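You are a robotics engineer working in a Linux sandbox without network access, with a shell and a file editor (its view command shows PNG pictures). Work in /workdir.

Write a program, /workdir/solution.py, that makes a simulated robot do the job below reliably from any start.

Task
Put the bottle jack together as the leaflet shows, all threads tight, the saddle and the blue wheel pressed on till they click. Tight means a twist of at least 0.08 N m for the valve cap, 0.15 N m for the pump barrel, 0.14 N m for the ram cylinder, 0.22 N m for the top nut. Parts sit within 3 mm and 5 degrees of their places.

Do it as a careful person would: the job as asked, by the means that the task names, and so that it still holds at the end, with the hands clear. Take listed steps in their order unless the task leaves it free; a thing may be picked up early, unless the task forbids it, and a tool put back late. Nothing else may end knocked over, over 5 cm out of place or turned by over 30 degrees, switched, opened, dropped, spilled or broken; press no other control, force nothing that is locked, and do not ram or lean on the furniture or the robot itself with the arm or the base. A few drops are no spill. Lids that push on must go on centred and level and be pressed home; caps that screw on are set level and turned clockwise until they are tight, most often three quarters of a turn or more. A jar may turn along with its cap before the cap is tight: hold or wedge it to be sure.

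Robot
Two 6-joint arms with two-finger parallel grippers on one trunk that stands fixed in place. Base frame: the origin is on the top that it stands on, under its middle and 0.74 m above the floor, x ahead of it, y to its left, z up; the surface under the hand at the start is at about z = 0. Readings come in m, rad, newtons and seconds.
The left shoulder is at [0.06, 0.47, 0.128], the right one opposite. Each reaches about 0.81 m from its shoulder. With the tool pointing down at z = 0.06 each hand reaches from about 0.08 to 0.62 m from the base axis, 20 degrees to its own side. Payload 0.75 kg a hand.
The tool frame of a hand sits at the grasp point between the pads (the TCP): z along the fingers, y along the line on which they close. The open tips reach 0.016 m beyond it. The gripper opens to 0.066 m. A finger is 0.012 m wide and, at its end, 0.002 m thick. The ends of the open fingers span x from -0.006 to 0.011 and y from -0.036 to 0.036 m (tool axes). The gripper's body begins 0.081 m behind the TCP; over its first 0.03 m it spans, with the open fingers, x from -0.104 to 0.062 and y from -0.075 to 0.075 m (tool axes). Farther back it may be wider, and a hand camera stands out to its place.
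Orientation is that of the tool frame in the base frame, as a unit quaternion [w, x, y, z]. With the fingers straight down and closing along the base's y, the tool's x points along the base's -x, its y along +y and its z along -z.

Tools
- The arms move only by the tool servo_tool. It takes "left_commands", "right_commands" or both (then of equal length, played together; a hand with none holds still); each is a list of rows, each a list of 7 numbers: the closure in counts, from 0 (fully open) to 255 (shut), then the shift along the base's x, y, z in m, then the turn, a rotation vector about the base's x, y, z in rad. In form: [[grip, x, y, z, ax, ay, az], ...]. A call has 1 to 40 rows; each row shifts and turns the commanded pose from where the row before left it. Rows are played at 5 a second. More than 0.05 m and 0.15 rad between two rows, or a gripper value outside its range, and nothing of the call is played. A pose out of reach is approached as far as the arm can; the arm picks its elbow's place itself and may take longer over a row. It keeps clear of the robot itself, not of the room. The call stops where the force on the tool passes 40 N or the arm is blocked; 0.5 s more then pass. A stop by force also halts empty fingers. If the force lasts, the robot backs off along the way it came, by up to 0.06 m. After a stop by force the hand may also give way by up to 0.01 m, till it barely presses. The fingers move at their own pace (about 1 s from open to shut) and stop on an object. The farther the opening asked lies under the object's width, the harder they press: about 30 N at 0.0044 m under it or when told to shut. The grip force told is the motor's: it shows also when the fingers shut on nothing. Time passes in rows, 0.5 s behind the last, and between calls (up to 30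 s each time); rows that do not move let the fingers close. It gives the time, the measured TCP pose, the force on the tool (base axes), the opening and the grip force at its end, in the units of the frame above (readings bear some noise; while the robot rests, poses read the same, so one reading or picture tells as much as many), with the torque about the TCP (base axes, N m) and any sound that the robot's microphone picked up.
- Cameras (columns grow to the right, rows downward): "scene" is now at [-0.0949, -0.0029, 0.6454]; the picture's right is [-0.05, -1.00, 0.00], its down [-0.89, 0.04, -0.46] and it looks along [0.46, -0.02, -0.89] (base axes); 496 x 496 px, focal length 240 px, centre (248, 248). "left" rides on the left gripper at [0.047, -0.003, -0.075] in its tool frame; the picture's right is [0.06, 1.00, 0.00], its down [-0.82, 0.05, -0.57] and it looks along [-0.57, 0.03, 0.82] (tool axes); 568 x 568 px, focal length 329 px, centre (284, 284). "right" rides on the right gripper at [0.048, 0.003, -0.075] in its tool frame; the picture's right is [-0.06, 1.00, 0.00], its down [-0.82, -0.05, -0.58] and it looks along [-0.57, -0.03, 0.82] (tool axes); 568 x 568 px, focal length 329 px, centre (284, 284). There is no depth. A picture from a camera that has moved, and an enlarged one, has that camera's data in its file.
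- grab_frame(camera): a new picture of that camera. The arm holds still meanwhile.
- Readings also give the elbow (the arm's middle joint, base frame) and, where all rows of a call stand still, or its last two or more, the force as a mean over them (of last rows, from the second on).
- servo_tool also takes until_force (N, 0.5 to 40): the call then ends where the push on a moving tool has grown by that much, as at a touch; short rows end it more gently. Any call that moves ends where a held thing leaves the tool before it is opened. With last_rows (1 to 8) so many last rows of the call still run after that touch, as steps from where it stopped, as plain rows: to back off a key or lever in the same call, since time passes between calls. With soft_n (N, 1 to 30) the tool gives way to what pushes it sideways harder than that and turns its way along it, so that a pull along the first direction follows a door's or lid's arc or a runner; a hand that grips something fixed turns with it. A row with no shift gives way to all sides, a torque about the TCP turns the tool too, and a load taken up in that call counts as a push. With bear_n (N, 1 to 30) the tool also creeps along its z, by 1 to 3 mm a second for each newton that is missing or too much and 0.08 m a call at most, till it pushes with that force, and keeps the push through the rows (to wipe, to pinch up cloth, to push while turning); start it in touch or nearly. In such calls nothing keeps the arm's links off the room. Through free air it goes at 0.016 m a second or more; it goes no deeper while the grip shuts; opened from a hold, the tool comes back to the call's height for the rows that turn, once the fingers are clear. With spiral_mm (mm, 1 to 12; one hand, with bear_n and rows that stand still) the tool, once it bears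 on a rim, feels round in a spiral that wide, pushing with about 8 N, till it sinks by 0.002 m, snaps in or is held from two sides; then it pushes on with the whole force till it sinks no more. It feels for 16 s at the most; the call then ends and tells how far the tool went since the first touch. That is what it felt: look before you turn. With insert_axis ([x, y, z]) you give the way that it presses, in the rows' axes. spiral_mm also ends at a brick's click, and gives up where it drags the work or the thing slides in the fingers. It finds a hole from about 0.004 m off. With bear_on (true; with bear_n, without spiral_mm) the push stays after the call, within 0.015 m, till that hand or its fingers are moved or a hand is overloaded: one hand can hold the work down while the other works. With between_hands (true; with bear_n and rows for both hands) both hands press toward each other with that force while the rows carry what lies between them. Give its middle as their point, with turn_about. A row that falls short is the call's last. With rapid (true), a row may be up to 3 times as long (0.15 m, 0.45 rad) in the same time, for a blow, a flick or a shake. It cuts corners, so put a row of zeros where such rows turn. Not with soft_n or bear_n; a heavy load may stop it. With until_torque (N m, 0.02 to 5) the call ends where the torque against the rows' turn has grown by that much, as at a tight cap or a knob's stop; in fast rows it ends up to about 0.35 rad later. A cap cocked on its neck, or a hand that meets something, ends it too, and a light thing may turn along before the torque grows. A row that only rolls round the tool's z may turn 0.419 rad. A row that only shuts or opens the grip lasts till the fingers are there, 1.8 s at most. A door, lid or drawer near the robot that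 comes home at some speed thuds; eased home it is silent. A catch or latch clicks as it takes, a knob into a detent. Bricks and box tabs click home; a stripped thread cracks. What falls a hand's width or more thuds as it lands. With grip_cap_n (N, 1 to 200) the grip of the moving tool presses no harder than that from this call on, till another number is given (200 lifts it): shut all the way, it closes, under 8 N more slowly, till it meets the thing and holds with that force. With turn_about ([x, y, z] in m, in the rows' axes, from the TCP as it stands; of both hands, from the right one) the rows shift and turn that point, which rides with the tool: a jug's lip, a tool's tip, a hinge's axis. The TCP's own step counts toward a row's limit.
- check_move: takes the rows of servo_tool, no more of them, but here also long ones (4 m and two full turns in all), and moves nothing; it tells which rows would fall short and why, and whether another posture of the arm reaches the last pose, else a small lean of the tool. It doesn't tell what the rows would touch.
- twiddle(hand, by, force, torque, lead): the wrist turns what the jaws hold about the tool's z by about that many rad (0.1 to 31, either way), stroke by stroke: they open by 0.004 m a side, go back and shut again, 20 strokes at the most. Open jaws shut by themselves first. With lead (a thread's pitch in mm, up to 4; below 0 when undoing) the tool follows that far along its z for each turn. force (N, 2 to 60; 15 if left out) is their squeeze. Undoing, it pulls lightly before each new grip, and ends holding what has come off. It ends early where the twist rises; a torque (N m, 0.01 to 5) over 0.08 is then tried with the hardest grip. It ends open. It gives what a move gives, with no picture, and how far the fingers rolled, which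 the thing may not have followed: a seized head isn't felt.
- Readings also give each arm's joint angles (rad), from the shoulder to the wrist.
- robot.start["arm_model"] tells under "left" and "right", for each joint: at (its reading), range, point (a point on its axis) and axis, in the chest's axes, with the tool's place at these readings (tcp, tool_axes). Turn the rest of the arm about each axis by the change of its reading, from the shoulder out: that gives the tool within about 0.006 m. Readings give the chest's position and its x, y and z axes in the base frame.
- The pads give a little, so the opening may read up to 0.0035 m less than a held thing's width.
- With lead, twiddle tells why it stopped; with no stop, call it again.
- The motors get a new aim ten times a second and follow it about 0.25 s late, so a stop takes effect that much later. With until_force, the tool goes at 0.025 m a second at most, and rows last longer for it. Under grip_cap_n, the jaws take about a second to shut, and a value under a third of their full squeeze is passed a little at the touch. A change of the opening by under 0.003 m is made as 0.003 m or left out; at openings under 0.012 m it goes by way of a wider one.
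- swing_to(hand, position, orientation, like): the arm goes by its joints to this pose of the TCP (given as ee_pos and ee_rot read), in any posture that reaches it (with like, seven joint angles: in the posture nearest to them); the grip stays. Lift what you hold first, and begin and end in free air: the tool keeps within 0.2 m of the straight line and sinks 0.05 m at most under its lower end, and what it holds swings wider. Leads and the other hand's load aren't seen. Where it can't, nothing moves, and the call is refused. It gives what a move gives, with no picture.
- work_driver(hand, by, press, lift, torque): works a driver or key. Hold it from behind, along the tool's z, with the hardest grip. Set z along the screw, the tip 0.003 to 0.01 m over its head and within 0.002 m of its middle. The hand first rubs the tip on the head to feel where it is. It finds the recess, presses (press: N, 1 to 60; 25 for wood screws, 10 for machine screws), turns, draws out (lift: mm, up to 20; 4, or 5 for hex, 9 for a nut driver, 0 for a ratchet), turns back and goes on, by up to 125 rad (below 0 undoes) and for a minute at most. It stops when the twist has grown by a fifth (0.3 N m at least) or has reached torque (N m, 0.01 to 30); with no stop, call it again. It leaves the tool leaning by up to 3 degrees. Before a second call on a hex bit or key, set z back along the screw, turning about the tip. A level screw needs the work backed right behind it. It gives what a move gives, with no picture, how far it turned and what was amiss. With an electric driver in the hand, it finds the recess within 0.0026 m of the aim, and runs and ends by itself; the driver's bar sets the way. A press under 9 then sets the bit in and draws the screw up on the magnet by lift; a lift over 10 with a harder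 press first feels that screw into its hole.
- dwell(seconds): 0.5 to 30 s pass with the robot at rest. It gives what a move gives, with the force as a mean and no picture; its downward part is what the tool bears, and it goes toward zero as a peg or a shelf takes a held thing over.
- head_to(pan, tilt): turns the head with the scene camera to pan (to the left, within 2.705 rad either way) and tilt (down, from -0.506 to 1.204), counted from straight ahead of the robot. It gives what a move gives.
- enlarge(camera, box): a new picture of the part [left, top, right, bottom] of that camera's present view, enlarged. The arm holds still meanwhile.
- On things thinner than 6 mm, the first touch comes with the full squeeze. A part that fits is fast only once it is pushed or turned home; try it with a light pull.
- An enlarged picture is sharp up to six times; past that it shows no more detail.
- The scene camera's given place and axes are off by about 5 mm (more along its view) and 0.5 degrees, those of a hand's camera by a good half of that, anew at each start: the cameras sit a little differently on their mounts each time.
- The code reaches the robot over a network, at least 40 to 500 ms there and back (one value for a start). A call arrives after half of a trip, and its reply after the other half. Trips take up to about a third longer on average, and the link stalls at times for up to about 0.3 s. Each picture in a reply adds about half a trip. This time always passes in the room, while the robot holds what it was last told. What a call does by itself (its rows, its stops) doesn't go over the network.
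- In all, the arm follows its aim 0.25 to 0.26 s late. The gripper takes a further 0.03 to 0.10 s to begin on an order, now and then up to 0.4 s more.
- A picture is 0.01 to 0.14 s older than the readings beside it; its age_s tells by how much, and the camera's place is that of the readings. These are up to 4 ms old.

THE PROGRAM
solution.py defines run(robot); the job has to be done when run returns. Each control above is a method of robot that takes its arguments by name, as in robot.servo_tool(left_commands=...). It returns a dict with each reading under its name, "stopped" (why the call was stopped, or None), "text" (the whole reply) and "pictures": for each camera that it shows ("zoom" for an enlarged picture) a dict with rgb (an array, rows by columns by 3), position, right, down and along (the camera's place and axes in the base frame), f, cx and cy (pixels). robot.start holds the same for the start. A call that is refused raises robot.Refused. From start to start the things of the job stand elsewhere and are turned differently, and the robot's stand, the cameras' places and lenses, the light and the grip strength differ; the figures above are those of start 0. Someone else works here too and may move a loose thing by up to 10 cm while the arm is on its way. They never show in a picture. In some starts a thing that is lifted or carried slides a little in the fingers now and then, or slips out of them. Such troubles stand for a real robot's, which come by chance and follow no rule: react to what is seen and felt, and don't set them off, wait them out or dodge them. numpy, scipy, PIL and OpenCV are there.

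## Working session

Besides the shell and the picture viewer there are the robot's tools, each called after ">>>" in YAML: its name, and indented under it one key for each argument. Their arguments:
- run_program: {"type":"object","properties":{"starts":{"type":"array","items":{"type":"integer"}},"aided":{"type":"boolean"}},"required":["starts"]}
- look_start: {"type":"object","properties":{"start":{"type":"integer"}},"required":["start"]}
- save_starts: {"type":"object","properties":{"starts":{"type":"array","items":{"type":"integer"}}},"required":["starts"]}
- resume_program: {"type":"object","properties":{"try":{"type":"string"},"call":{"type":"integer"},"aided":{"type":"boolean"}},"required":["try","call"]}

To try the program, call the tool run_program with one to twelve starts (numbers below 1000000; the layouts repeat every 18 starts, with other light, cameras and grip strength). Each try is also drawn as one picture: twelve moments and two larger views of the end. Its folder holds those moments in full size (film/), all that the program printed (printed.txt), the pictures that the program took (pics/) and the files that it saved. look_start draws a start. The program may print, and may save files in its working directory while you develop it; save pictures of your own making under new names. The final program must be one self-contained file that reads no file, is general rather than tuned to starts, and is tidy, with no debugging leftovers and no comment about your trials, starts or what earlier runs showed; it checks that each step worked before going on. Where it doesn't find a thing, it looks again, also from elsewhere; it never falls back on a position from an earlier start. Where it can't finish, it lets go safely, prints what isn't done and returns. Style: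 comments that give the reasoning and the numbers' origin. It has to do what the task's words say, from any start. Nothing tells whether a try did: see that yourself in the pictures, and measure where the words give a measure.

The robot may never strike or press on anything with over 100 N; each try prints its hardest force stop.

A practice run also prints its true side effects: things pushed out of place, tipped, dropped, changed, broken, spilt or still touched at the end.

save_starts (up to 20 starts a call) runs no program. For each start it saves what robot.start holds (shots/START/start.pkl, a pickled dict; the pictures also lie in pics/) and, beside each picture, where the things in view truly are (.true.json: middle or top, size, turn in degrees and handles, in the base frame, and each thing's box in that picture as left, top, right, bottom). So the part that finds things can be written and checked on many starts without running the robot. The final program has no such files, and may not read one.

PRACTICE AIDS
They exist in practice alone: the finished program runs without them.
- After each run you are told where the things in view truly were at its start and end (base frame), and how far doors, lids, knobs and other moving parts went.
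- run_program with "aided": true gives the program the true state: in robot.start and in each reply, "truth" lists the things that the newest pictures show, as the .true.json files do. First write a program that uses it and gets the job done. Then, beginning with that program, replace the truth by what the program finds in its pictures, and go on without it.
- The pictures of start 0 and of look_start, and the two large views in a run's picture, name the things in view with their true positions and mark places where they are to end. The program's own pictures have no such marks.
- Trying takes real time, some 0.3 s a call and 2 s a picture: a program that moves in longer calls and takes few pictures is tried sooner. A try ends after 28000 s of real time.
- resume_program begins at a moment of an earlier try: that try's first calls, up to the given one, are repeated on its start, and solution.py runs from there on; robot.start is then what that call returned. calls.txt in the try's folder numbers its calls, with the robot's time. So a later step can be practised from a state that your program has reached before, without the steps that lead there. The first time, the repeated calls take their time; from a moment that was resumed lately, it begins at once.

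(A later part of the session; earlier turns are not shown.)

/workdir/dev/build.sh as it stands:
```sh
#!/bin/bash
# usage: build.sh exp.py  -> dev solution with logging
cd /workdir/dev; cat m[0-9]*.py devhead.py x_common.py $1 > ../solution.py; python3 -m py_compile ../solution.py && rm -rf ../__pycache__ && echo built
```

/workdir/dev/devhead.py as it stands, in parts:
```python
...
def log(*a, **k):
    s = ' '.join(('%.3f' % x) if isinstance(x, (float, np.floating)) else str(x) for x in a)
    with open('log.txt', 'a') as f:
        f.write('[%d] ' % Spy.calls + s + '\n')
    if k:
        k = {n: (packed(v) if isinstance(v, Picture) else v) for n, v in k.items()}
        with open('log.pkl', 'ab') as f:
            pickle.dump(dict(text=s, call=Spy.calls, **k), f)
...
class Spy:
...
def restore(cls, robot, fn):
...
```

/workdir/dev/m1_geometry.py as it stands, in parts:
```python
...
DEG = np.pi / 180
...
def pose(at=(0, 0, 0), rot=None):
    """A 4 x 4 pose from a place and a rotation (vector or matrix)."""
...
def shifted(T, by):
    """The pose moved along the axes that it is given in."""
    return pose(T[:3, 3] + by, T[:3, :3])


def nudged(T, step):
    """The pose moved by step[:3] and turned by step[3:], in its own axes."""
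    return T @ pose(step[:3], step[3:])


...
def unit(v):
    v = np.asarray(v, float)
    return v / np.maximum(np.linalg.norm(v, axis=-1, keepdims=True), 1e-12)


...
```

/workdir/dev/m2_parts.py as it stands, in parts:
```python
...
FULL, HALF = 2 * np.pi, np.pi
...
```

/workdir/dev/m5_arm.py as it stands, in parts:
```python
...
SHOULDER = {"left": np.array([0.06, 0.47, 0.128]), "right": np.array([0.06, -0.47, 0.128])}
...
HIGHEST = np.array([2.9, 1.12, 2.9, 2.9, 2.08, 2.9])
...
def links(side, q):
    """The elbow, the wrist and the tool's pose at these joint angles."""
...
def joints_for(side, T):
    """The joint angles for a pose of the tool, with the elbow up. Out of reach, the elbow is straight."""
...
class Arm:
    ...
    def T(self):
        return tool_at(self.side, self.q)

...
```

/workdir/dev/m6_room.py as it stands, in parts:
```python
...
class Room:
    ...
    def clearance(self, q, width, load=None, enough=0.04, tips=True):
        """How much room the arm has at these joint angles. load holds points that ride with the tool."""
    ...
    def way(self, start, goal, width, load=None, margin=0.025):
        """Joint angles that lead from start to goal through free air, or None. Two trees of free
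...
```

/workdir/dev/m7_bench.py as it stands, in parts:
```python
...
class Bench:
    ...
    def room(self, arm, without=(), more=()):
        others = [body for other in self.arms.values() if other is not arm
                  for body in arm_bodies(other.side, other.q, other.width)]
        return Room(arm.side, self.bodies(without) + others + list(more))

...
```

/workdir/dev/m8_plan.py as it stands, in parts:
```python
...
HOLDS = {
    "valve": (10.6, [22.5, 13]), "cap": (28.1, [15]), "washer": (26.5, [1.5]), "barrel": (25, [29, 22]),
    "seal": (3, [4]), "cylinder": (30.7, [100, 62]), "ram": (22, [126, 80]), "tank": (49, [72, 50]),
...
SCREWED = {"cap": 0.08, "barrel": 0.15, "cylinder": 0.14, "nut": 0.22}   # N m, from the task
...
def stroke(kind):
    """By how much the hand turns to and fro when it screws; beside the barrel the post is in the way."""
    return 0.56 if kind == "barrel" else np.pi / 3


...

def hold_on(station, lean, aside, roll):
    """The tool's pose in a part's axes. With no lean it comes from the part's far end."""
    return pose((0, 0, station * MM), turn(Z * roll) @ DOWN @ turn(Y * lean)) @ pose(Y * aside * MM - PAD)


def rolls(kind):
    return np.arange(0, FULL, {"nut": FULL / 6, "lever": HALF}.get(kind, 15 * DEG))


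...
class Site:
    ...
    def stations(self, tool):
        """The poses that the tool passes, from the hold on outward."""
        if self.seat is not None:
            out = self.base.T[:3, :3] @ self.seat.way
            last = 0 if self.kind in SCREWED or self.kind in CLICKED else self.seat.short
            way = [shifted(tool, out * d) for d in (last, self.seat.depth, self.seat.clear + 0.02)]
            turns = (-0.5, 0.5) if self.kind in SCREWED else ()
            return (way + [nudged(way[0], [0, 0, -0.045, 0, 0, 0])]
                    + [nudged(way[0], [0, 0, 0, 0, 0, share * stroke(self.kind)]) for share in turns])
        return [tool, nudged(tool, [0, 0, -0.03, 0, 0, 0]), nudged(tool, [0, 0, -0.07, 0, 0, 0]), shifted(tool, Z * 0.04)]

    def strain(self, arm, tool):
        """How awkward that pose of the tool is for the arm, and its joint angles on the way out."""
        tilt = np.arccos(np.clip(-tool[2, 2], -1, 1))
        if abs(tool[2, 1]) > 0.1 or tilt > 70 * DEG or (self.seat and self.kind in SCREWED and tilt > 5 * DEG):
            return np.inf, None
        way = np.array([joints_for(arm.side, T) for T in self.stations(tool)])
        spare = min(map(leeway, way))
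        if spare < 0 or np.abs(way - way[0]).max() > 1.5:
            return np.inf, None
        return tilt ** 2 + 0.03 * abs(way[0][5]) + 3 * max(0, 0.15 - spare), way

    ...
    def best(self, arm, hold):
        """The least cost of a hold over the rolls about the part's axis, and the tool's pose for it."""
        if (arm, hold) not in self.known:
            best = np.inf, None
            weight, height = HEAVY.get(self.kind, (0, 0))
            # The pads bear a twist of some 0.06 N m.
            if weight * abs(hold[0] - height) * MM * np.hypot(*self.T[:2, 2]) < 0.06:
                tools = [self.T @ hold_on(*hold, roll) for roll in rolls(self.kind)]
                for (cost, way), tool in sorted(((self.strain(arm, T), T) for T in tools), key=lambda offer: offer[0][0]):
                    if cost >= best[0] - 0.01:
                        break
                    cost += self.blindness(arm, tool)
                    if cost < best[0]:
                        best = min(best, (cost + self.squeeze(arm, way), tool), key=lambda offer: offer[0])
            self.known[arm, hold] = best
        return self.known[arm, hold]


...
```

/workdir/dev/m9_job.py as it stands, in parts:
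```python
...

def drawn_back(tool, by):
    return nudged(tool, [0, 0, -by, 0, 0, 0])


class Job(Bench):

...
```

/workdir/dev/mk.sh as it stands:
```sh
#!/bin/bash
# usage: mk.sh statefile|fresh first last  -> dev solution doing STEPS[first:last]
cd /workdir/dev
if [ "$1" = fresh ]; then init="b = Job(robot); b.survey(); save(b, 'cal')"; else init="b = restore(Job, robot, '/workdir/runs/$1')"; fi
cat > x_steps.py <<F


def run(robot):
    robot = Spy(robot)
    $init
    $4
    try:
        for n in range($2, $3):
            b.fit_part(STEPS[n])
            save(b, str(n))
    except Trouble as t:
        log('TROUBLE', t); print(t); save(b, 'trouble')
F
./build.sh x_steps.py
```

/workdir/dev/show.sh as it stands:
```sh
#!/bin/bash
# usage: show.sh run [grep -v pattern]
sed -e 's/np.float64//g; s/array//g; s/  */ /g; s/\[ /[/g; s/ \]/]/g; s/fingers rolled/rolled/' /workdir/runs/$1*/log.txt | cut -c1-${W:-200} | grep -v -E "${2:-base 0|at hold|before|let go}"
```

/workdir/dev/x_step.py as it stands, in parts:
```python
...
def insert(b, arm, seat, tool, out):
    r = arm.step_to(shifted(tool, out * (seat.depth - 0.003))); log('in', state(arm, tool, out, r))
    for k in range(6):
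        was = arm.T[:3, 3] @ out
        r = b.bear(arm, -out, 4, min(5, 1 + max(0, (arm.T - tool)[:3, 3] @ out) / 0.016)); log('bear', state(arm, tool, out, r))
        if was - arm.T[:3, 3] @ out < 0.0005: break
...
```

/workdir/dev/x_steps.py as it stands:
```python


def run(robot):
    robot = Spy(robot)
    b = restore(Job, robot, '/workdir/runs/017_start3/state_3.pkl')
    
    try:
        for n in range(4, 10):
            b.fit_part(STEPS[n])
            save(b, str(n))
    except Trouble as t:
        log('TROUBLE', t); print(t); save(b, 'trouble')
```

```bash
cd /workdir/dev; export OMP_NUM_THREADS=1; python3 - <<'E'
s=open('m8_plan.py').read()
s=s.replace('"barrel": (25, [29, 22])','"barrel": (25, [32, 22])')
s=s.replace('''            turns = (-0.5, 0.5) if self.kind in SCREWED else ()
            return (way + [nudged(way[0], [0, 0, -0.045, 0, 0, 0])]
                    + [nudged(way[0], [0, 0, 0, 0, 0, share * stroke(self.kind)]) for share in turns])
''','''            return way + [drawn_back(way[0], 0.045)]
''')
s=s.replace('''return [tool, nudged(tool, [0, 0, -0.03, 0, 0, 0]), nudged(tool, [0, 0, -0.07, 0, 0, 0]), shifted(tool, Z * 0.04)]''','''return [tool, drawn_back(tool, 0.03), drawn_back(tool, 0.07), shifted(tool, Z * 0.04)]''')
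s=s.replace('''        if spare < 0 or''','''        if self.seat and self.kind in SCREWED:
            spare = min(spare, HIGHEST[5] - abs(way[0][5]) - stroke(self.kind))
        if spare < 0 or''')
s=s.replace('''def hold_on(''','''def drawn_back(tool, by):
    return nudged(tool, [0, 0, -by, 0, 0, 0])


def hold_on(''')
s=s.replace('''def rolls(kind):
    return np.arange(0, FULL, {"nut": FULL / 6, "lever": HALF}.get(kind, 15 * DEG))''','''def rolls(kind, seated):
    """The turns about its axis at which a part can be held. Only square to the post can the hand work the barrel."""
    return np.arange(0, FULL, HALF if kind == "lever" or kind == "barrel" and seated else FULL / 6 if kind == "nut" else 15 * DEG)''')
s=s.replace("rolls(self.kind)]","rolls(self.kind, self.seat)]")
open('m8_plan.py','w').write(s)
s=open('m9_job.py').read()
s=s.replace('''def drawn_back(tool, by):
    return nudged(tool, [0, 0, -by, 0, 0, 0])


''','')
open('m9_job.py','w').write(s)
E
./mk.sh 026_start3/state_4.pkl 5 12
```

```text
built
```

>>> resume_program:
  try: "026_start3"
  call: 33
  aided: true

```text
start 3: the program ran to its end; ended at 106 s after 3 calls; force stops 0; side effects: none; picture: runs/027_start3/film.png
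truly, at the start (base frame, m): jack base middle [0.279, 0.058, 0.051], turned -90.0 degrees; check valve middle [0.366, 0.176, 0.012], turned -30.0 degrees; copper washer middle [0.428, 0.322, 0.017], turned -96.0 degrees; return spring middle [0.36, -0.166, 0.01], turned -20.0 degrees; pump plunger middle [0.474, 0.128, 0.021], turned -127.0 degrees; tank seal middle [0.461, 0.458, 0.019], turned -96.0 degrees; tank seal middle [0.452, 0.378, 0.019], turned -96.0 degrees; jack ram middle [0.52, -0.152, 0.073], turned -67.0 degrees; oil tank middle [0.351, 0.475, 0.045], turned -175.0 degrees; pump lever middle [0.332, -0.095, 0.009], turned -26.0 degrees; pivot pin middle [0.462, 0.024, 0.01], turned 169.0 degrees; jack handle middle [0.338, -0.255, 0.011], turned 33.0 degrees; valve cap middle [0.312, 0.394, 0.013], turned 166.0 degrees; valve cap middle [0.265, 0.199, 0.013], turned 84.0 degrees; pump barrel middle [0.449, -0.07, 0.013], turned -138.0 degrees; ram cylinder middle [0.118, 0.239, 0.015], turned 104.0 degrees
truly, at the end (base frame, m): jack base middle [0.279, 0.058, 0.051], turned -90.0 degrees; check valve middle [0.366, 0.176, 0.012], turned -30.0 degrees; copper washer middle [0.428, 0.322, 0.017], turned -96.0 degrees; return spring middle [0.36, -0.166, 0.01], turned -20.0 degrees; pump plunger middle [0.474, 0.128, 0.021], turned -127.0 degrees; tank seal middle [0.461, 0.458, 0.019], turned -96.0 degrees; tank seal middle [0.452, 0.378, 0.019], turned -96.0 degrees; jack ram middle [0.52, -0.152, 0.073], turned -67.0 degrees; oil tank middle [0.351, 0.475, 0.045], turned -175.0 degrees; pump lever middle [0.332, -0.095, 0.009], turned -26.0 degrees; pivot pin middle [0.462, 0.024, 0.01], turned 169.0 degrees; jack handle middle [0.338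, -0.255, 0.011], turned 33.0 degrees; valve cap middle [0.312, 0.394, 0.013], turned 166.0 degrees; valve cap middle [0.265, 0.199, 0.013], turned 84.0 degrees; pump barrel middle [0.449, -0.07, 0.013], turned -138.0 degrees; ram cylinder middle [0.118, 0.239, 0.015], turned 104.0 degrees
the barrel is not where it was
```

```bash
cd /workdir/dev; head -3 ../runs/026_start3/calls.txt | cut -c1-150; tail -2 ../runs/026_start3/calls.txt | cut -c1-150; ./show.sh 027 'at hold|let go'
```

```text
1 3.7 s servo_tool
2 7.2 s servo_tool
3 8.4 s head_to
255 648.1 s grab_frame
256 648.6 s grab_frame
[256] plan barrel 0.012 right tilts [0, 0] to [150. -179.5 12.6] cam [1. -0.] hold [0. -0. 32.]
[259] refind barrel 0.000 [16.42 14.72 0.] 0.000
[259] TROUBLE the barrel is not where it was
[259] saved trouble
```

>>> resume_program:
  try: "026_start3"
  call: 256
  aided: true

```text
start 3: the program ran to its end; ended at 1227 s after 290 calls; force stops 1, the hardest at 40 N; side effects: jack cylinder is still touched; picture: runs/028_start3/film.png
truly, at the start (base frame, m): jack base middle [0.279, 0.058, 0.051], turned -90.0 degrees; check valve middle [0.366, 0.176, 0.012], turned -30.0 degrees; copper washer middle [0.428, 0.322, 0.017], turned -96.0 degrees; return spring middle [0.36, -0.166, 0.01], turned -20.0 degrees; pump plunger middle [0.474, 0.128, 0.021], turned -127.0 degrees; tank seal middle [0.461, 0.458, 0.019], turned -96.0 degrees; tank seal middle [0.452, 0.378, 0.019], turned -96.0 degrees; jack ram middle [0.52, -0.152, 0.073], turned -67.0 degrees; oil tank middle [0.351, 0.475, 0.045], turned -175.0 degrees; pump lever middle [0.332, -0.095, 0.009], turned -26.0 degrees; pivot pin middle [0.462, 0.024, 0.01], turned 169.0 degrees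; jack handle middle [0.338, -0.255, 0.011], turned 33.0 degrees; valve cap middle [0.312, 0.394, 0.013], turned 166.0 degrees; valve cap middle [0.265, 0.199, 0.013], turned 84.0 degrees; pump barrel middle [0.449, -0.07, 0.013], turned -138.0 degrees; ram cylinder middle [0.118, 0.239, 0.015], turned 104.0 degrees
truly, at the end (base frame, m): jack base middle [0.28, 0.055, 0.051], turned -90.0 degrees; return spring middle [0.36, -0.166, 0.01], turned -20.0 degrees; pump plunger middle [0.474, 0.128, 0.021], turned -127.0 degrees; tank seal middle [0.461, 0.458, 0.019], turned -96.0 degrees; tank seal middle [0.281, 0.081, 0.021], turned -92.0 degrees; jack ram middle [0.52, -0.152, 0.073], turned -67.0 degrees; oil tank middle [0.351, 0.475, 0.045], turned -175.0 degrees; pump lever middle [0.332, -0.095, 0.009], turned -26.0 degrees; pivot pin middle [0.462, 0.024, 0.01], turned 169.0 degrees; jack handle middle [0.338, -0.255, 0.011], turned 33.0 degrees; valve cap middle [0.251, 0.122, 0.036], turned 61.0 degrees; valve cap middle [0.309, 0.122, 0.036], turned 61.0 degrees; pump barrel middle [0.28, -0.01, 0.041], turned 88.0 degrees; ram cylinder middle [0.115, 0.224, 0.019], turned 15.0 degrees; top nut middle [0.214, 0.294, 0.013], turned -81.0 degrees; jack saddle middle [0.177, 0.043, 0.008], turned -84.0 degrees
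the right arm was stopped in row 4 (right hand): the force on the tool passed its limit at 40 N (the readings are from after the stop); the commanded pose is now the measured one
```

```bash
cd /workdir/dev; ./show.sh 028 'at hold|let go|before'
```

```text
[256] plan barrel 0.012 right tilts [0, 0] to [150. -179.5 12.6] cam [1. -0.] hold [0. -0. 32.]
[259] refind barrel 0.933 [1.82 5.04 0.] 0.648
[268] gripped 24.100 [2.87 0.2 3.23 -1.56 11.29 0.84]
[273] load barrel 24.100 ((0.69), ([0.18, 0.2 , 0.75, 0.01, 0.24, -0.19])) ((0.7), ([0.12, 0.11, 0.75, 0.02, 0.84, -0.49]))
[276] put left 0.4 side [-0.54 0.52 0.] tilt [0.07 -0.14 -0.24] F [0.08 0.51 3.64] w 24.1 
[279] plan barrel 2.070 right tilts [45, 45] to [175. -250. 0.] cam [0.61 -0.36] hold [0. -0. 22.]
[281] refind barrel 0.960 [0.03 -0.49 0.] 0.766
[291] gripped 24.100 [1.19 0.02 0.06 -2.54 6.92 0.92]
[296] load barrel 24.100 ((0.63), ([-0.34, 0.12, 0.1 , 0.01, 0.01, 0.01])) ((0.6), ([-0.89, 0.34, 1.88, -0.05, 1.16, -0.06]))
[299] put left -1.2 side [0.53 0.12 0.] tilt [0.16 0.03 0.02] F [0.68 0.56 1.16] w 24.1 
[301] plan barrel 0.356 right tilts [0, 0] to [282.09 -7.55 20.3] cam [1. -0.] hold [0. 0. 32.]
[303] refind barrel 0.828 [0.44 -0.27 -0.] 1.024
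[308] gripped 24.100 [0.34 -0.93 0.6 1.12 -0.13 1.58]
[313] load barrel 24.100 ((0.7), ([-0.09, 0.09, -0.32, -0.11, -0.07, -0.])) ((0.71), ([0.07, 0.09, -0.58, -0.33, -0.24, -0.]))
[313] base 0.646 [0.62 0.03 -1.55 -0.02 -0.19 0.]
[320] load barrel 24.100 ((0.72), ([0.04, 0.02, -0.11, -0.11, -0.01, -0.])) ((0.67), ([-1.04, -0.32, 1.1 , -0.7 , 1.65, 0.01]))
[320] base 0.675 [0.11 0.5 -1.31 -0.03 -0.35 -0.02]
[327] in left 8.0 side [-0.08 0.1 0.] tilt [0.04 -0.1 0.02] F [2.1 2.2 1.7] w 24.1 
[328] bear left 3.5 side [-0.94 0.38 0.] tilt [-0.13 -0.1 -0.01] F [0.73 2.24 5.73] w 24.1 
[329] bear left 3.5 side [-0.94 0.38 0.] tilt [-0.13 -0.1 -0.01] F [0.86 3.02 5.21] w 24.1 
[333] twiddle 0 left 1.2 side [0.03 -0.21] rot 16 F [2.14 4.51 -1.87] w 38.9 rolled: 0.559 | strokes: 1
[360] twiddle 8 left -3.8 side [-1.08 -1.17] rot 15 F [-0.37 -1.01 -0.49] w 38.5 rolled: 0.559 | strokes: 1
[393] twiddle 16 left -0.2 side [-0.37 0.15] rot 16 F [-3.23 -5.96 -1.43] w 38.9 rolled: 0.559 | strokes: 1
[423] twiddle 24 left -1.4 side [-0.18 1.67] rot 16 F [0.72 2.08 -0.07] w 38.5 rolled: 0.559 | strokes: 1
[457] twiddle 32 left -1.7 side [-0.53 0.64] rot 15 F [1.43 2.86 -0.49] w 38.9 rolled: 0.559 | strokes: 1
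[466] twiddle 34 left 0.4 side [-0.54 -1.14] rot 10 F [-0.3 -0.52 0.35] w 39.6 rolled: 0.332 | strokes: 2 | stopped: the twist at the wrist rose to the torque asked for
[469] base 0.631 [-0.24 -0.37 -1.59 -0.08 -0.2 0.06]
[470] seated barrel 0.672 [-0.02 0.14 0.06 0.1 -0.09 -3.87] [([65.0, 0.0, 41.0], 0, 88.0)]
[470] saved 5
[470] plan seal 0.424 left tilts [0, 0] to [281.94 83.95 18.] cam [-1. 0.] hold [24.6 -0. 4.]
[473] refind seal 0.914 [-7.07 4.6 0.] -1.733
[482] gripped 4.100 [0.2 0.23 -0.41 -3.43 -1.2 1.81]
[487] load seal 4.100 ((0.23), ([0.35, 0. , 0.17, -0.03, 0.02, 0.03])) ((0.75), ([1.93, -0.3 , 1.22, 0.28, -0.82, 0.09]))
[487] base 0.711 [-0.97 -0.11 -0.87 -0.08 -0.01 -0.02]
[495] load seal 4.100 ((0.76), ([0.01, -0.02, 0.07, 0. , 0.03, 0.])) ((0.77), ([-0. , -0. , 0.13, 0.1 , 0.25, 0.]))
[495] base 0.616 [-0.08 -0.13 -0.65 -0.09 0.08 0.03]
[505] press seal 0.070 [-1. -0.]
[507] base 0.666 [0.41 0.38 -0.93 -0.16 -0.03 0.09]
[508] seated seal 0.589 [0.32 0.66 4.34 -0.16 -0.19 0.17] [([-403.0, 181.0, 19.0], 0, -96.0), ([-27.0, 1.0, 28.0], 6, -92.0)]
[521] base 0.596 [-0.2 -0.41 -0.99 -0.14 -0.04 -0.07]
[522] seated seal 0.521 [0.3 0.58 5.11 -0.03 -0.15 -5.] [([-403.0, 181.0, 19.0], 0, -96.0), ([-27.0, 1.0, 28.0], 6, -92.0)]
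[523] pressed [0.48 -1.7 7.29] [-1.18 1.3 8.63]
[524] pressed [0.88 -2.38 3.5] [-1.24 1.88 14.84]
[527] base 0.647 [0.25 0.14 -0.84 -0.18 -0.03 0.02]
[528] seated seal 0.675 [0.1 0.73 1.8 0.12 -0.03 0.85] [([-403.0, 181.0, 19.0], 0, -96.0), ([-26.0, 1.0, 21.0], 1, -92.0)]
[528] saved 6
[528] plan cylinder 1.558 right tilts [45, 45] to [125. -25. 0.] cam [-0.36 -0.61] hold [0. -0. 62.]
[531] refind cylinder 0.719 [-5.18 -8.25 -0.] 1.157
[542] gripped 30.700 [0.97 0.32 0.6 1.17 2.49 -5.23]
[546] TROUBLE the right arm was stopped in row 4 (right hand): the force on the tool passed its limit at 40 N (the readings are from after the stop); the commanded pose is now the measured one
[546] saved trouble
```

```bash
cd /workdir/dev; grep -A1 -E "^\[(53[0-9]|54[0-6])\] servo" ../runs/028_start3/replies.txt | cut -c1-190 | grep -v '^--' | sed 's/right_//g'; ls ../runs/028_start3/ ../runs/028_start3/film
```

```text
[530] servo_tool {'commands': 28}
    clock: 1210.0 | ee_pos: [0.1457, 0.1464, 0.0774] | force: [-1.5, -9.6, -0.4] | moment: [-0.17, 0.04, 0.09] | width: 0.0485 | grasp_force: 0.0
[532] servo_tool {'commands': 3}
    clock: 1211.6 | ee_pos: [0.1422, 0.1746, 0.0808] | force: [0.9, 2.2, 2.9] | moment: [-0.13, 0.01, 0.1] | width: 0.0485 | grasp_force: 0.0
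[533] servo_tool {'commands': 6}
    clock: 1213.5 | ee_pos: [0.1393, 0.197, 0.0352] | force: [-2.4, -9.3, 1.8] | moment: [-0.04, 0.09, 0.07] | width: 0.0485 | grasp_force: 0.1
[534] servo_tool {'commands': 1}
    clock: 1214.3 | ee_pos: [0.1374, 0.2015, 0.0453] | force: [-2.8, -10.0, 0.1] | moment: [0.11, -0.02, -0.05] | width: 0.0485 | grasp_force: 0.1
[535] servo_tool {'commands': 1}
    clock: 1215.2 | ee_pos: [0.1373, 0.2012, 0.0448] | force: [-2.0, -4.5, 0.7] | moment: [0.07, -0.07, -0.05] | width: 0.0485 | grasp_force: 0.1
[536] servo_tool {'commands': 2}
    clock: 1216.3 | ee_pos: [0.1309, 0.2181, 0.025] | force: [-2.3, -10.9, 1.5] | moment: [0.11, -0.04, -0.09] | width: 0.0485 | grasp_force: 0.1
[537] servo_tool {'commands': 1}
    clock: 1217.2 | ee_pos: [0.1316, 0.2205, 0.0303] | force: [-3.0, -11.2, 0.1] | moment: [0.12, -0.01, -0.06] | width: 0.0485 | grasp_force: 0.0
[538] servo_tool {'commands': 1}
    clock: 1218.0 | ee_pos: [0.1318, 0.2208, 0.0301] | force: [1.1, 5.2, 0.9] | moment: [-0.14, 0.0, 0.1] | width: 0.0485 | grasp_force: 0.2
[539] servo_tool {'commands': 1}
    clock: 1218.9 | ee_pos: [0.1327, 0.2182, 0.0229] | force: [2.0, 6.6, 0.9] | moment: [-0.11, 0.09, 0.06] | width: 0.0485 | grasp_force: 0.1
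[540] servo_tool {'commands': 1}
    clock: 1219.8 | ee_pos: [0.1321, 0.2174, 0.0224] | force: [-2.1, -3.5, -2.1] | moment: [0.1, -0.14, -0.08] | width: 0.0485 | grasp_force: 0.0
[541] servo_tool {'commands': 1}
    clock: 1220.6 | ee_pos: [0.1325, 0.2182, 0.0242] | force: [-2.0, -6.6, -0.6] | moment: [0.04, -0.06, -0.01] | width: 0.0485 | grasp_force: 0.1
[542] servo_tool {'commands': 1}
    clock: 1221.9 | ee_pos: [0.1329, 0.218, 0.024] | force: [-0.2, 1.7, -0.5] | mean force: [-0.27, -1.3, -0.19] | moment: [-0.17, -0.03, 0.1] | width: 0.0307 |
[543] servo_tool {'commands': 1}
    clock: 1222.8 | ee_pos: [0.1328, 0.2174, 0.0242] | force: [-0.6, -3.9, -1.9] | moment: [0.2, 0.02, -0.11] | width: 0.0307 | grasp_force: 33.0
[544] servo_tool {'commands': 1}
    clock: 1223.7 | ee_pos: [0.1328, 0.2166, 0.0249] | force: [1.2, 2.8, -4.8] | moment: [0.08, 0.0, -0.06] | width: 0.0307 | grasp_force: 33.3
[545] servo_tool {'commands': 6}
    clock: 1225.5 | ee_pos: [0.131, 0.2171, 0.0431] | force: [3.5, 15.9, -12.3] | moment: [0.08, 0.02, -0.08] | width: 0.0307 | grasp_force: 33.3
[546] servo_tool {'commands': 25}
    clock: 1227.3 | ee_pos: [0.1295, 0.2042, 0.0288] | force: [-0.9, -6.1, -1.9] | moment: [-0.18, -0.05, 0.09] | width: 0.0307 | grasp_force: 32.7 | stops so f
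../runs/028_start3/:
calls.txt
film
film.png
log.pkl
log.txt
pics
printed.txt
replies.txt
solution.py
state_5.pkl
state_6.pkl
state_trouble.pkl

../runs/028_start3/film:
00_606s.png
01_649s.png
02_683s.png
03_759s.png
04_799s.png
05_889s.png
06_937s.png
07_1043s.png
08_1103s.png
09_1172s.png
10_1185s.png
11_1227s.png
```

View /workdir/runs/028_start3/film.png

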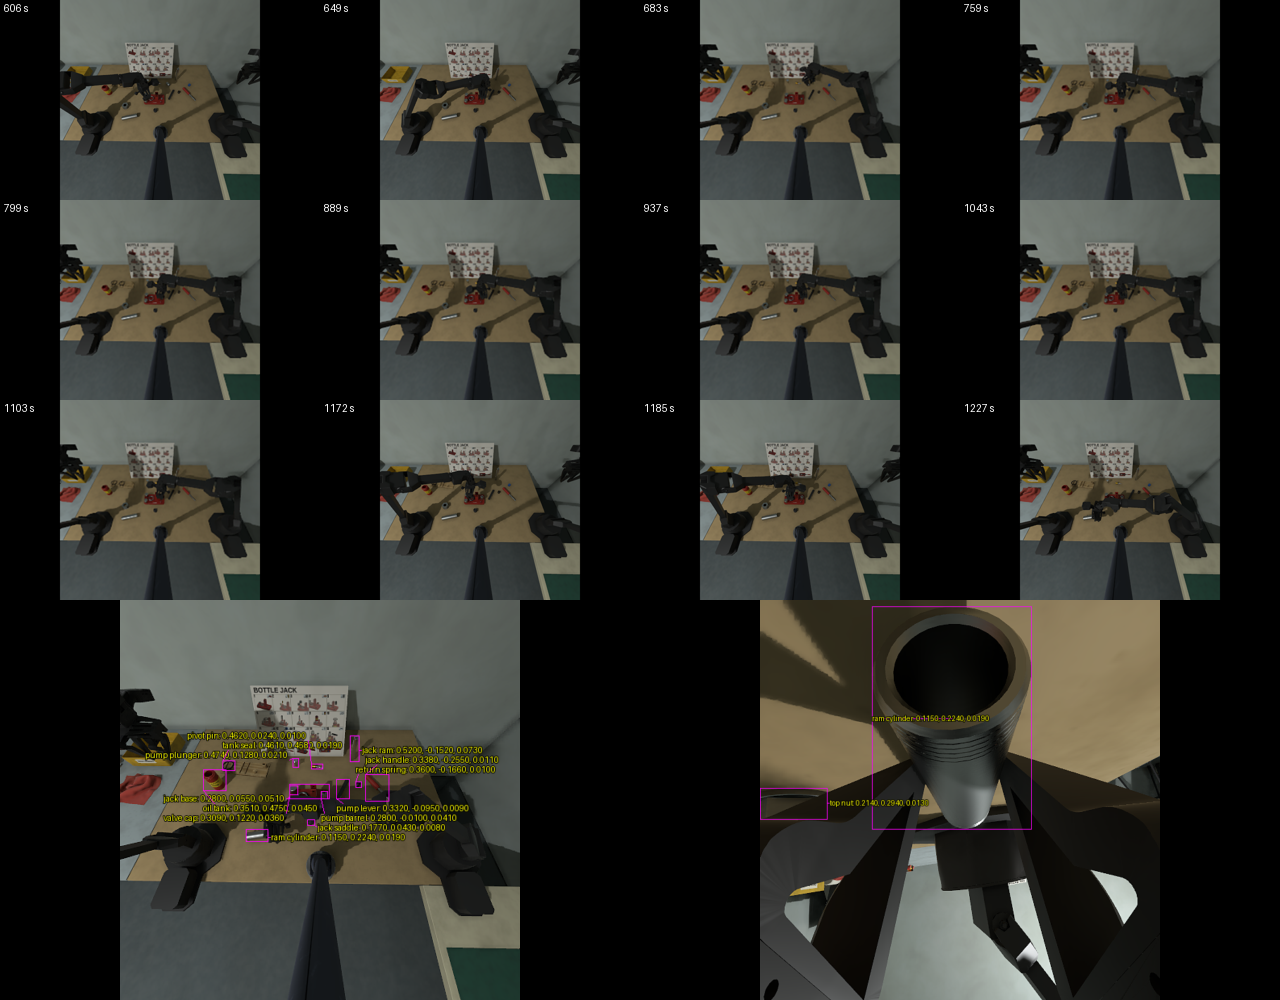

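```bash
cd /workdir/dev; grep -A1 -E "^\[(54[3-6])\] servo" ../runs/028_start3/replies.txt | sed 's/right_//g'; tail -5 ../runs/028_start3/calls.txt | cut -c1-300; cat ../runs/028_start3/printed.txt | tail -5; export OMP_NUM_THREADS=1; cat > /tmp/t5.py <<'E'
import sys; sys.path.insert(0,'/workdir/dev')
from lib import *
b=restore(Job,None,'/workdir/runs/028_start3/state_trouble.pkl')
a=b.arms['right']; print(a.q, a.offsets/DEG); e,w,T=links('right',a.q); print(e,w); print(T); print(a.load[1]); print((T@a.load[1]))
for t in b.loose: print(t.kind, t.centre*1e3)
r=b.room(a); print(r.clearance(a.q,a.width))
E
python3 /tmp/t5.py
```

```text
[543] servo_tool {'commands': 1}
    clock: 1222.8 | ee_pos: [0.1328, 0.2174, 0.0242] | force: [-0.6, -3.9, -1.9] | moment: [0.2, 0.02, -0.11] | width: 0.0307 | grasp_force: 33.0
[544] servo_tool {'commands': 1}
    clock: 1223.7 | ee_pos: [0.1328, 0.2166, 0.0249] | force: [1.2, 2.8, -4.8] | moment: [0.08, 0.0, -0.06] | width: 0.0307 | grasp_force: 33.3
[545] servo_tool {'commands': 6}
    clock: 1225.5 | ee_pos: [0.131, 0.2171, 0.0431] | force: [3.5, 15.9, -12.3] | moment: [0.08, 0.02, -0.08] | width: 0.0307 | grasp_force: 33.3
[546] servo_tool {'commands': 25}
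    clock: 1227.3 | ee_pos: [0.1295, 0.2042, 0.0288] | force: [-0.9, -6.1, -1.9] | moment: [-0.18, -0.05, 0.09] | width: 0.0307 | grasp_force: 32.7 | stops so far: 1, the hardest at 40 N | stopped in row 4 (right hand): the force on the tool passed its limit at 40 N (the readings are from after the stop); the commanded pose is now the measured one
542 1221.9 s servo_tool
543 1222.8 s servo_tool
544 1223.7 s servo_tool
545 1225.5 s servo_tool
546 1227.3 s servo_tool
the right arm was stopped in row 4 (right hand): the force on the tool passed its limit at 40 N (the readings are from after the stop); the commanded pose is now the measured one
[ 1.4   0.95  0.86  0.44  0.76 -0.54] [ 1.96  0.55 -0.71 -3.3  -2.22 -1.31]
[ 0.11 -0.19  0.25] [0.16 0.09 0.18]
[[ 0.07 -0.98 -0.2   0.12]
 [-0.78 -0.17  0.6   0.21]
 [-0.62  0.11 -0.78  0.03]
 [ 0.    0.    0.    1.  ]]
[[ 0.71  0.01  0.71 -0.04]
 [ 0.   -1.    0.   -0.  ]
 [ 0.71  0.   -0.71  0.05]
 [ 0.    0.    0.    1.  ]]
[[-0.1   0.98  0.18  0.1 ]
 [-0.13  0.17 -0.98  0.28]
 [-0.99 -0.12  0.11  0.01]
 [ 0.    0.    0.    1.  ]]
wheel [ 444.63 -276.55    8.3 ]
ram [ 522.86 -153.1    73.  ]
plunger [477.64 128.67  21.  ]
lever [332.51 -93.66   9.38]
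nut [217.53 297.91  13.08]
saddle [176.27  47.94   8.  ]
pin [464.98  24.87   9.49]
tank [355.61 476.88  44.95]
seal [465.53 458.45  18.5 ]
handle [ 333.   -257.88   10.49]
spring [ 360.82 -166.04    9.9 ]
0.007079495228151208
```

View /workdir/runs/028_start3/film/11_1227s.png

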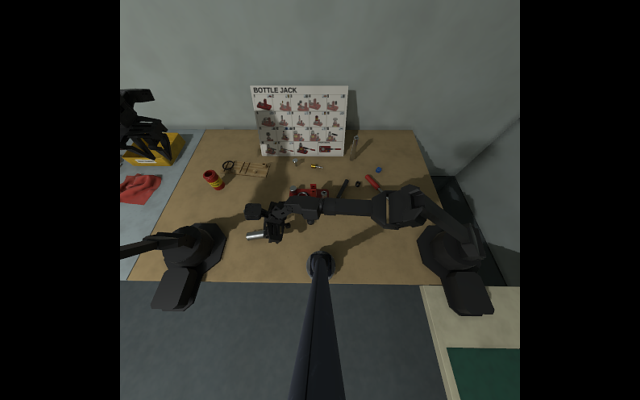

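```bash
cd /workdir/dev; cat > x_raw.py <<'E'


def run(robot):
    robot = Spy(robot)
    def show(what, r):
        w, *xyz = r['right_ee_rot']; R = Rotation.from_quat([*xyz, w]).as_matrix()
        log(what, np.array(r['right_ee_pos']) * 1e3, 'tilt %.1f' % (np.arccos(-R[2, 2]) / DEG), r['right_force'], r['right_moment'], r['right_joint angles'], r['stopped'], [(x['centre'], x['tilt']) for x in Spy.truth if 'cyl' in x['name']])
    show('start', robot.start)
    for k in range(9):
        r = robot.servo_tool(right_commands=[[255, 0, 0, 0.01, 0, 0, 0]] + [[255, 0, 0, 0, 0, 0, 0]] * 2)
        if k % 3 == 2: robot.grab_frame(camera='right')
        show('up', r)
    for k in range(4):
        show('back', robot.servo_tool(right_commands=[[255, 0, -0.01, 0, 0, 0, 0]] * 3))
E
./build.sh x_raw.py
```

```text
built
```

>>> resume_program:
  try: "028_start3"
  call: 542
  aided: true

```text
start 3: the program ran to its end; ended at 1239 s after 16 calls; force stops 1, the hardest at 40 N; side effects: jack cylinder is still touched; picture: runs/029_start3/film.png
truly, at the start (base frame, m): jack base middle [0.279, 0.058, 0.051], turned -90.0 degrees; check valve middle [0.366, 0.176, 0.012], turned -30.0 degrees; copper washer middle [0.428, 0.322, 0.017], turned -96.0 degrees; return spring middle [0.36, -0.166, 0.01], turned -20.0 degrees; pump plunger middle [0.474, 0.128, 0.021], turned -127.0 degrees; tank seal middle [0.461, 0.458, 0.019], turned -96.0 degrees; tank seal middle [0.452, 0.378, 0.019], turned -96.0 degrees; jack ram middle [0.52, -0.152, 0.073], turned -67.0 degrees; oil tank middle [0.351, 0.475, 0.045], turned -175.0 degrees; pump lever middle [0.332, -0.095, 0.009], turned -26.0 degrees; pivot pin middle [0.462, 0.024, 0.01], turned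 169.0 degrees; jack handle middle [0.338, -0.255, 0.011], turned 33.0 degrees; valve cap middle [0.312, 0.394, 0.013], turned 166.0 degrees; valve cap middle [0.265, 0.199, 0.013], turned 84.0 degrees; pump barrel middle [0.449, -0.07, 0.013], turned -138.0 degrees; ram cylinder middle [0.118, 0.239, 0.015], turned 104.0 degrees
truly, at the end (base frame, m): jack base middle [0.28, 0.055, 0.051], turned -90.0 degrees; copper washer middle [0.279, -0.01, 0.019], turned 28.0 degrees; return spring middle [0.36, -0.166, 0.01], turned -20.0 degrees; pump plunger middle [0.474, 0.128, 0.021], turned -127.0 degrees; tank seal middle [0.461, 0.458, 0.019], turned -96.0 degrees; tank seal middle [0.281, 0.081, 0.021], turned -92.0 degrees; jack ram middle [0.52, -0.152, 0.073], turned -67.0 degrees; oil tank middle [0.351, 0.475, 0.045], turned -175.0 degrees; pump lever middle [0.332, -0.095, 0.009], turned -26.0 degrees; pivot pin middle [0.462, 0.024, 0.01], turned 169.0 degrees; jack handle middle [0.338, -0.255, 0.011], turned 33.0 degrees; valve cap middle [0.251, 0.122, 0.036], turned 61.0 degrees; valve cap middle [0.309, 0.122, 0.036], turned 61.0 degrees; pump barrel middle [0.28, -0.01, 0.041], turned 88.0 degrees; ram cylinder middle [0.116, 0.137, 0.025], turned 11.0 degrees; top nut middle [0.214, 0.294, 0.013], turned -81.0 degrees
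```

```bash
cd /workdir/dev; W=250 ./show.sh 029
```

```text
[0] start [133.1 218. 23.9] tilt 44.6 [0.7, 2.6, 0.0] [-0.19, -0.01, 0.11] [1.368, 0.949, 0.0, 0.92, 0.588, 0.646, -0.74] None []
[1] up [132.9 217. 24.] tilt 44.0 [-1.3, -3.1, -1.4] [0.15, 0.01, -0.09] [1.368, 0.949, 0.0, 0.915, 0.576, 0.658, -0.724] None [([0.117, 0.238, 0.016], 90)]
[2] up [132.4 215.6 25.2] tilt 43.2 [0.4, -0.8, -4.4] [0.08, 0.05, -0.07] [1.368, 0.948, 0.0, 0.906, 0.559, 0.679, -0.702] None [([0.117, 0.236, 0.017], 91)]
[4] up [132.6 215.2 28.7] tilt 42.7 [0.1, 1.4, -7.9] [0.09, 0.06, -0.09] [1.368, 0.948, 0.0, 0.892, 0.543, 0.7, -0.681] None [([0.118, 0.236, 0.02], 91)]
[5] up [132.2 213.8 30.3] tilt 42.2 [1.0, 4.3, -9.7] [0.1, 0.03, -0.11] [1.368, 0.946, 0.0, 0.885, 0.531, 0.717, -0.665] None [([0.117, 0.234, 0.021], 92)]
[6] up [131.9 214. 34.8] tilt 41.8 [2.1, 9.0, -10.8] [0.13, 0.07, -0.11] [1.368, 0.944, 0.0, 0.867, 0.517, 0.74, -0.648] None [([0.117, 0.234, 0.026], 92)]
[8] up [132.3 215.2 42.9] tilt 41.6 [1.9, 8.5, -9.5] [0.13, 0.0, -0.05] [1.368, 0.942, 0.0, 0.841, 0.501, 0.766, -0.627] None [([0.118, 0.236, 0.034], 93)]
[9] up [132.4 215.7 49.2] tilt 41.5 [2.4, 11.8, -10.5] [0.1, 0.0, -0.06] [1.368, 0.942, 0.0, 0.822, 0.489, 0.789, -0.607] None [([0.118, 0.236, 0.04], 93)]
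[10] up [133.1 217.5 60.1] tilt 41.5 [2.4, 10.8, -10.5] [0.1, -0.02, -0.08] [1.368, 0.941, 0.0, 0.787, 0.471, 0.82, -0.585] None [([0.119, 0.238, 0.051], 93)]
[12] up [133. 218.4 69.4] tilt 41.4 [3.2, 15.0, -9.6] [0.05, 0.0, -0.02] [1.368, 0.939, 0.0, 0.757, 0.459, 0.85, -0.564] None [([0.119, 0.239, 0.061], 93)]
[13] back [133.7 207.9 42.7] tilt 39.3 [-0.8, -10.5, -3.9] [0.04, 0.0, -0.06] [1.365, 0.939, 0.0, 0.833, 0.468, 0.822, -0.592] stopped in row 3 (right hand): the force on the tool passed its limit at 40 N (the readings are from after the stop); the c
[14] back [129.8 178.8 28.4] tilt 38.0 [3.2, 14.1, -6.9] [-0.21, -0.01, 0.11] [1.36, 0.838, 0.0, 1.068, 0.529, 0.73, -0.682] None [([0.115, 0.199, 0.02], 90)]
[15] back [129.2 148.7 31.6] tilt 38.2 [2.9, 11.8, -6.6] [-0.17, 0.01, 0.06] [1.349, 0.724, 0.0, 1.276, 0.6, 0.654, -0.78] None [([0.115, 0.168, 0.022], 90)]
[16] back [129.6 118.8 35.4] tilt 38.5 [2.8, 11.1, -6.4] [-0.19, 0.04, 0.12] [1.333, 0.625, 0.0, 1.449, 0.675, 0.6, -0.878] None [([0.116, 0.138, 0.025], 90)]
```

```bash
cd /workdir/dev; cat > x_raw.py <<'E'


def run(robot):
    robot = Spy(robot)
    def show(what, r):
        w, *xyz = r['right_ee_rot']; T = pose(r['right_ee_pos'], Rotation.from_quat([*xyz, w]).as_matrix())
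        q = joints_for('right', T); e, wr, _ = links('right', q)
        re, rw, rt = (np.linalg.norm((p - SHOULDER['right'])[:2]) for p in (e, wr, T[:3, 3]))
        F = np.array(r['right_force']); u = unit((T[:3, 3] - SHOULDER['right']) * [1, 1, 0])
        tau = np.cross(T[:3, 3] - SHOULDER['right'], F) @ np.cross(Z, u) + np.array(r['right_moment']) @ np.cross(Z, u)
        log(what, T[:3, 3] * 1e3, 'model %.2f' % (9.81 * (.82 * re + .89 * rw + .38 * rt) + 3 * rt), 'tau %.1f' % tau, 'q1 %.3f q2 %.3f' % (q[1], q[2]), r['stopped'])
    def go(y, z, n=4): return robot.servo_tool(right_commands=[[255, 0, y / n, z / n, 0, 0, 0]] * n + [[255, 0, 0, 0, 0, 0, 0]] * 2)
    show('start', robot.start)
    show('up', go(-0.03, 0.07))
    for k in range(8):
        show('  down', go(0.02, -0.025))
        show('up', go(0, 0.025))
E
./build.sh x_raw.py
```

```text
built
```

>>> resume_program:
  try: "029_start3"
  call: 558

```text
start 3: the program ran to its end; ended at 1268 s after 17 calls; force stops 1, the hardest at 40 N; side effects: jack cylinder is still touched; picture: runs/030_start3/film.png
truly, at the start (base frame, m): jack base middle [0.279, 0.058, 0.051], turned -90.0 degrees; check valve middle [0.366, 0.176, 0.012], turned -30.0 degrees; copper washer middle [0.428, 0.322, 0.017], turned -96.0 degrees; return spring middle [0.36, -0.166, 0.01], turned -20.0 degrees; pump plunger middle [0.474, 0.128, 0.021], turned -127.0 degrees; tank seal middle [0.461, 0.458, 0.019], turned -96.0 degrees; tank seal middle [0.452, 0.378, 0.019], turned -96.0 degrees; jack ram middle [0.52, -0.152, 0.073], turned -67.0 degrees; oil tank middle [0.351, 0.475, 0.045], turned -175.0 degrees; pump lever middle [0.332, -0.095, 0.009], turned -26.0 degrees; pivot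 pin middle [0.462, 0.024, 0.01], turned 169.0 degrees; jack handle middle [0.338, -0.255, 0.011], turned 33.0 degrees; valve cap middle [0.312, 0.394, 0.013], turned 166.0 degrees; valve cap middle [0.265, 0.199, 0.013], turned 84.0 degrees; pump barrel middle [0.449, -0.07, 0.013], turned -138.0 degrees; ram cylinder middle [0.118, 0.239, 0.015], turned 104.0 degrees
truly, at the end (base frame, m): jack base middle [0.28, 0.055, 0.051], turned -90.0 degrees; return spring middle [0.36, -0.166, 0.01], turned -20.0 degrees; pump plunger middle [0.474, 0.128, 0.021], turned -127.0 degrees; tank seal middle [0.461, 0.458, 0.019], turned -96.0 degrees; jack ram middle [0.52, -0.152, 0.073], turned -67.0 degrees; oil tank middle [0.351, 0.475, 0.045], turned -175.0 degrees; pump lever middle [0.332, -0.095, 0.009], turned -26.0 degrees; pivot pin middle [0.462, 0.024, 0.01], turned 169.0 degrees; jack handle middle [0.338, -0.255, 0.011], turned 33.0 degrees; pump barrel middle [0.28, -0.01, 0.041], turned 88.0 degrees; ram cylinder middle [0.121, 0.251, 0.089], turned -27.0 degrees; top nut middle [0.214, 0.294, 0.013], turned -81.0 degrees; jack saddle middle [0.177, 0.043, 0.008], turned -84.0 degrees; release wheel middle [0.444, -0.275, 0.009], turned 81.0 degrees; parts board middle [0.452, 0.376, 0.015], turned -96.0 degrees
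```

```bash
cd /workdir/dev; W=150 ./show.sh 030
```

```text
[0] start [129.5 118.8 35.2] model 10.04 tau 3.5 q1 0.623 q2 1.452 None
[1] up [129.7 92.8 109.2] model 9.28 tau 3.2 q1 0.435 q2 1.512 None
[2] down [132.1 106.5 95.6] model 9.60 tau 2.2 q1 0.492 q2 1.467 None
[3] up [131.8 108.2 105.] model 9.64 tau 3.7 q1 0.491 q2 1.429 None
[4] down [132.9 126.4 95.3] model 10.02 tau 2.5 q1 0.556 q2 1.358 None
[5] up [131.9 128.5 105.5] model 10.07 tau 3.9 q1 0.556 q2 1.317 None
[6] down [132.8 148.5 93.] model 10.49 tau 2.4 q1 0.634 q2 1.229 None
[7] up [133. 149.2 103.9] model 10.53 tau 3.6 q1 0.634 q2 1.184 None
[8] down [132.6 168.1 93.8] model 10.90 tau 2.8 q1 0.706 q2 1.097 None
[9] up [133.1 170.2 108.3] model 10.95 tau 3.4 q1 0.707 q2 1.040 None
[10] down [132.4 188.2 92.2] model 11.33 tau 3.3 q1 0.793 q2 0.942 None
[11] up [132.7 189.8 109.5] model 11.36 tau 3.7 q1 0.791 q2 0.884 None
[12] down [134. 210.1 92.3] model 11.80 tau 3.3 q1 0.908 q2 0.724 None
[13] up [133.9 211.6 116.8] model 11.84 tau 3.7 q1 0.916 q2 0.627 None
[14] down [135. 230.8 91.9] model 12.30 tau 2.4 q1 1.118 q2 0.317 None
[15] up [134.5 229.3 87.2] model 12.31 tau 2.2 q1 1.134 q2 0.295 None
[16] down [134.8 231.5 93.2] model 12.33 tau 1.6 q1 1.150 q2 0.247 None
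[17] up [134. 230.1 96.7] model 12.30 tau 1.7 q1 1.135 q2 0.265 None
```

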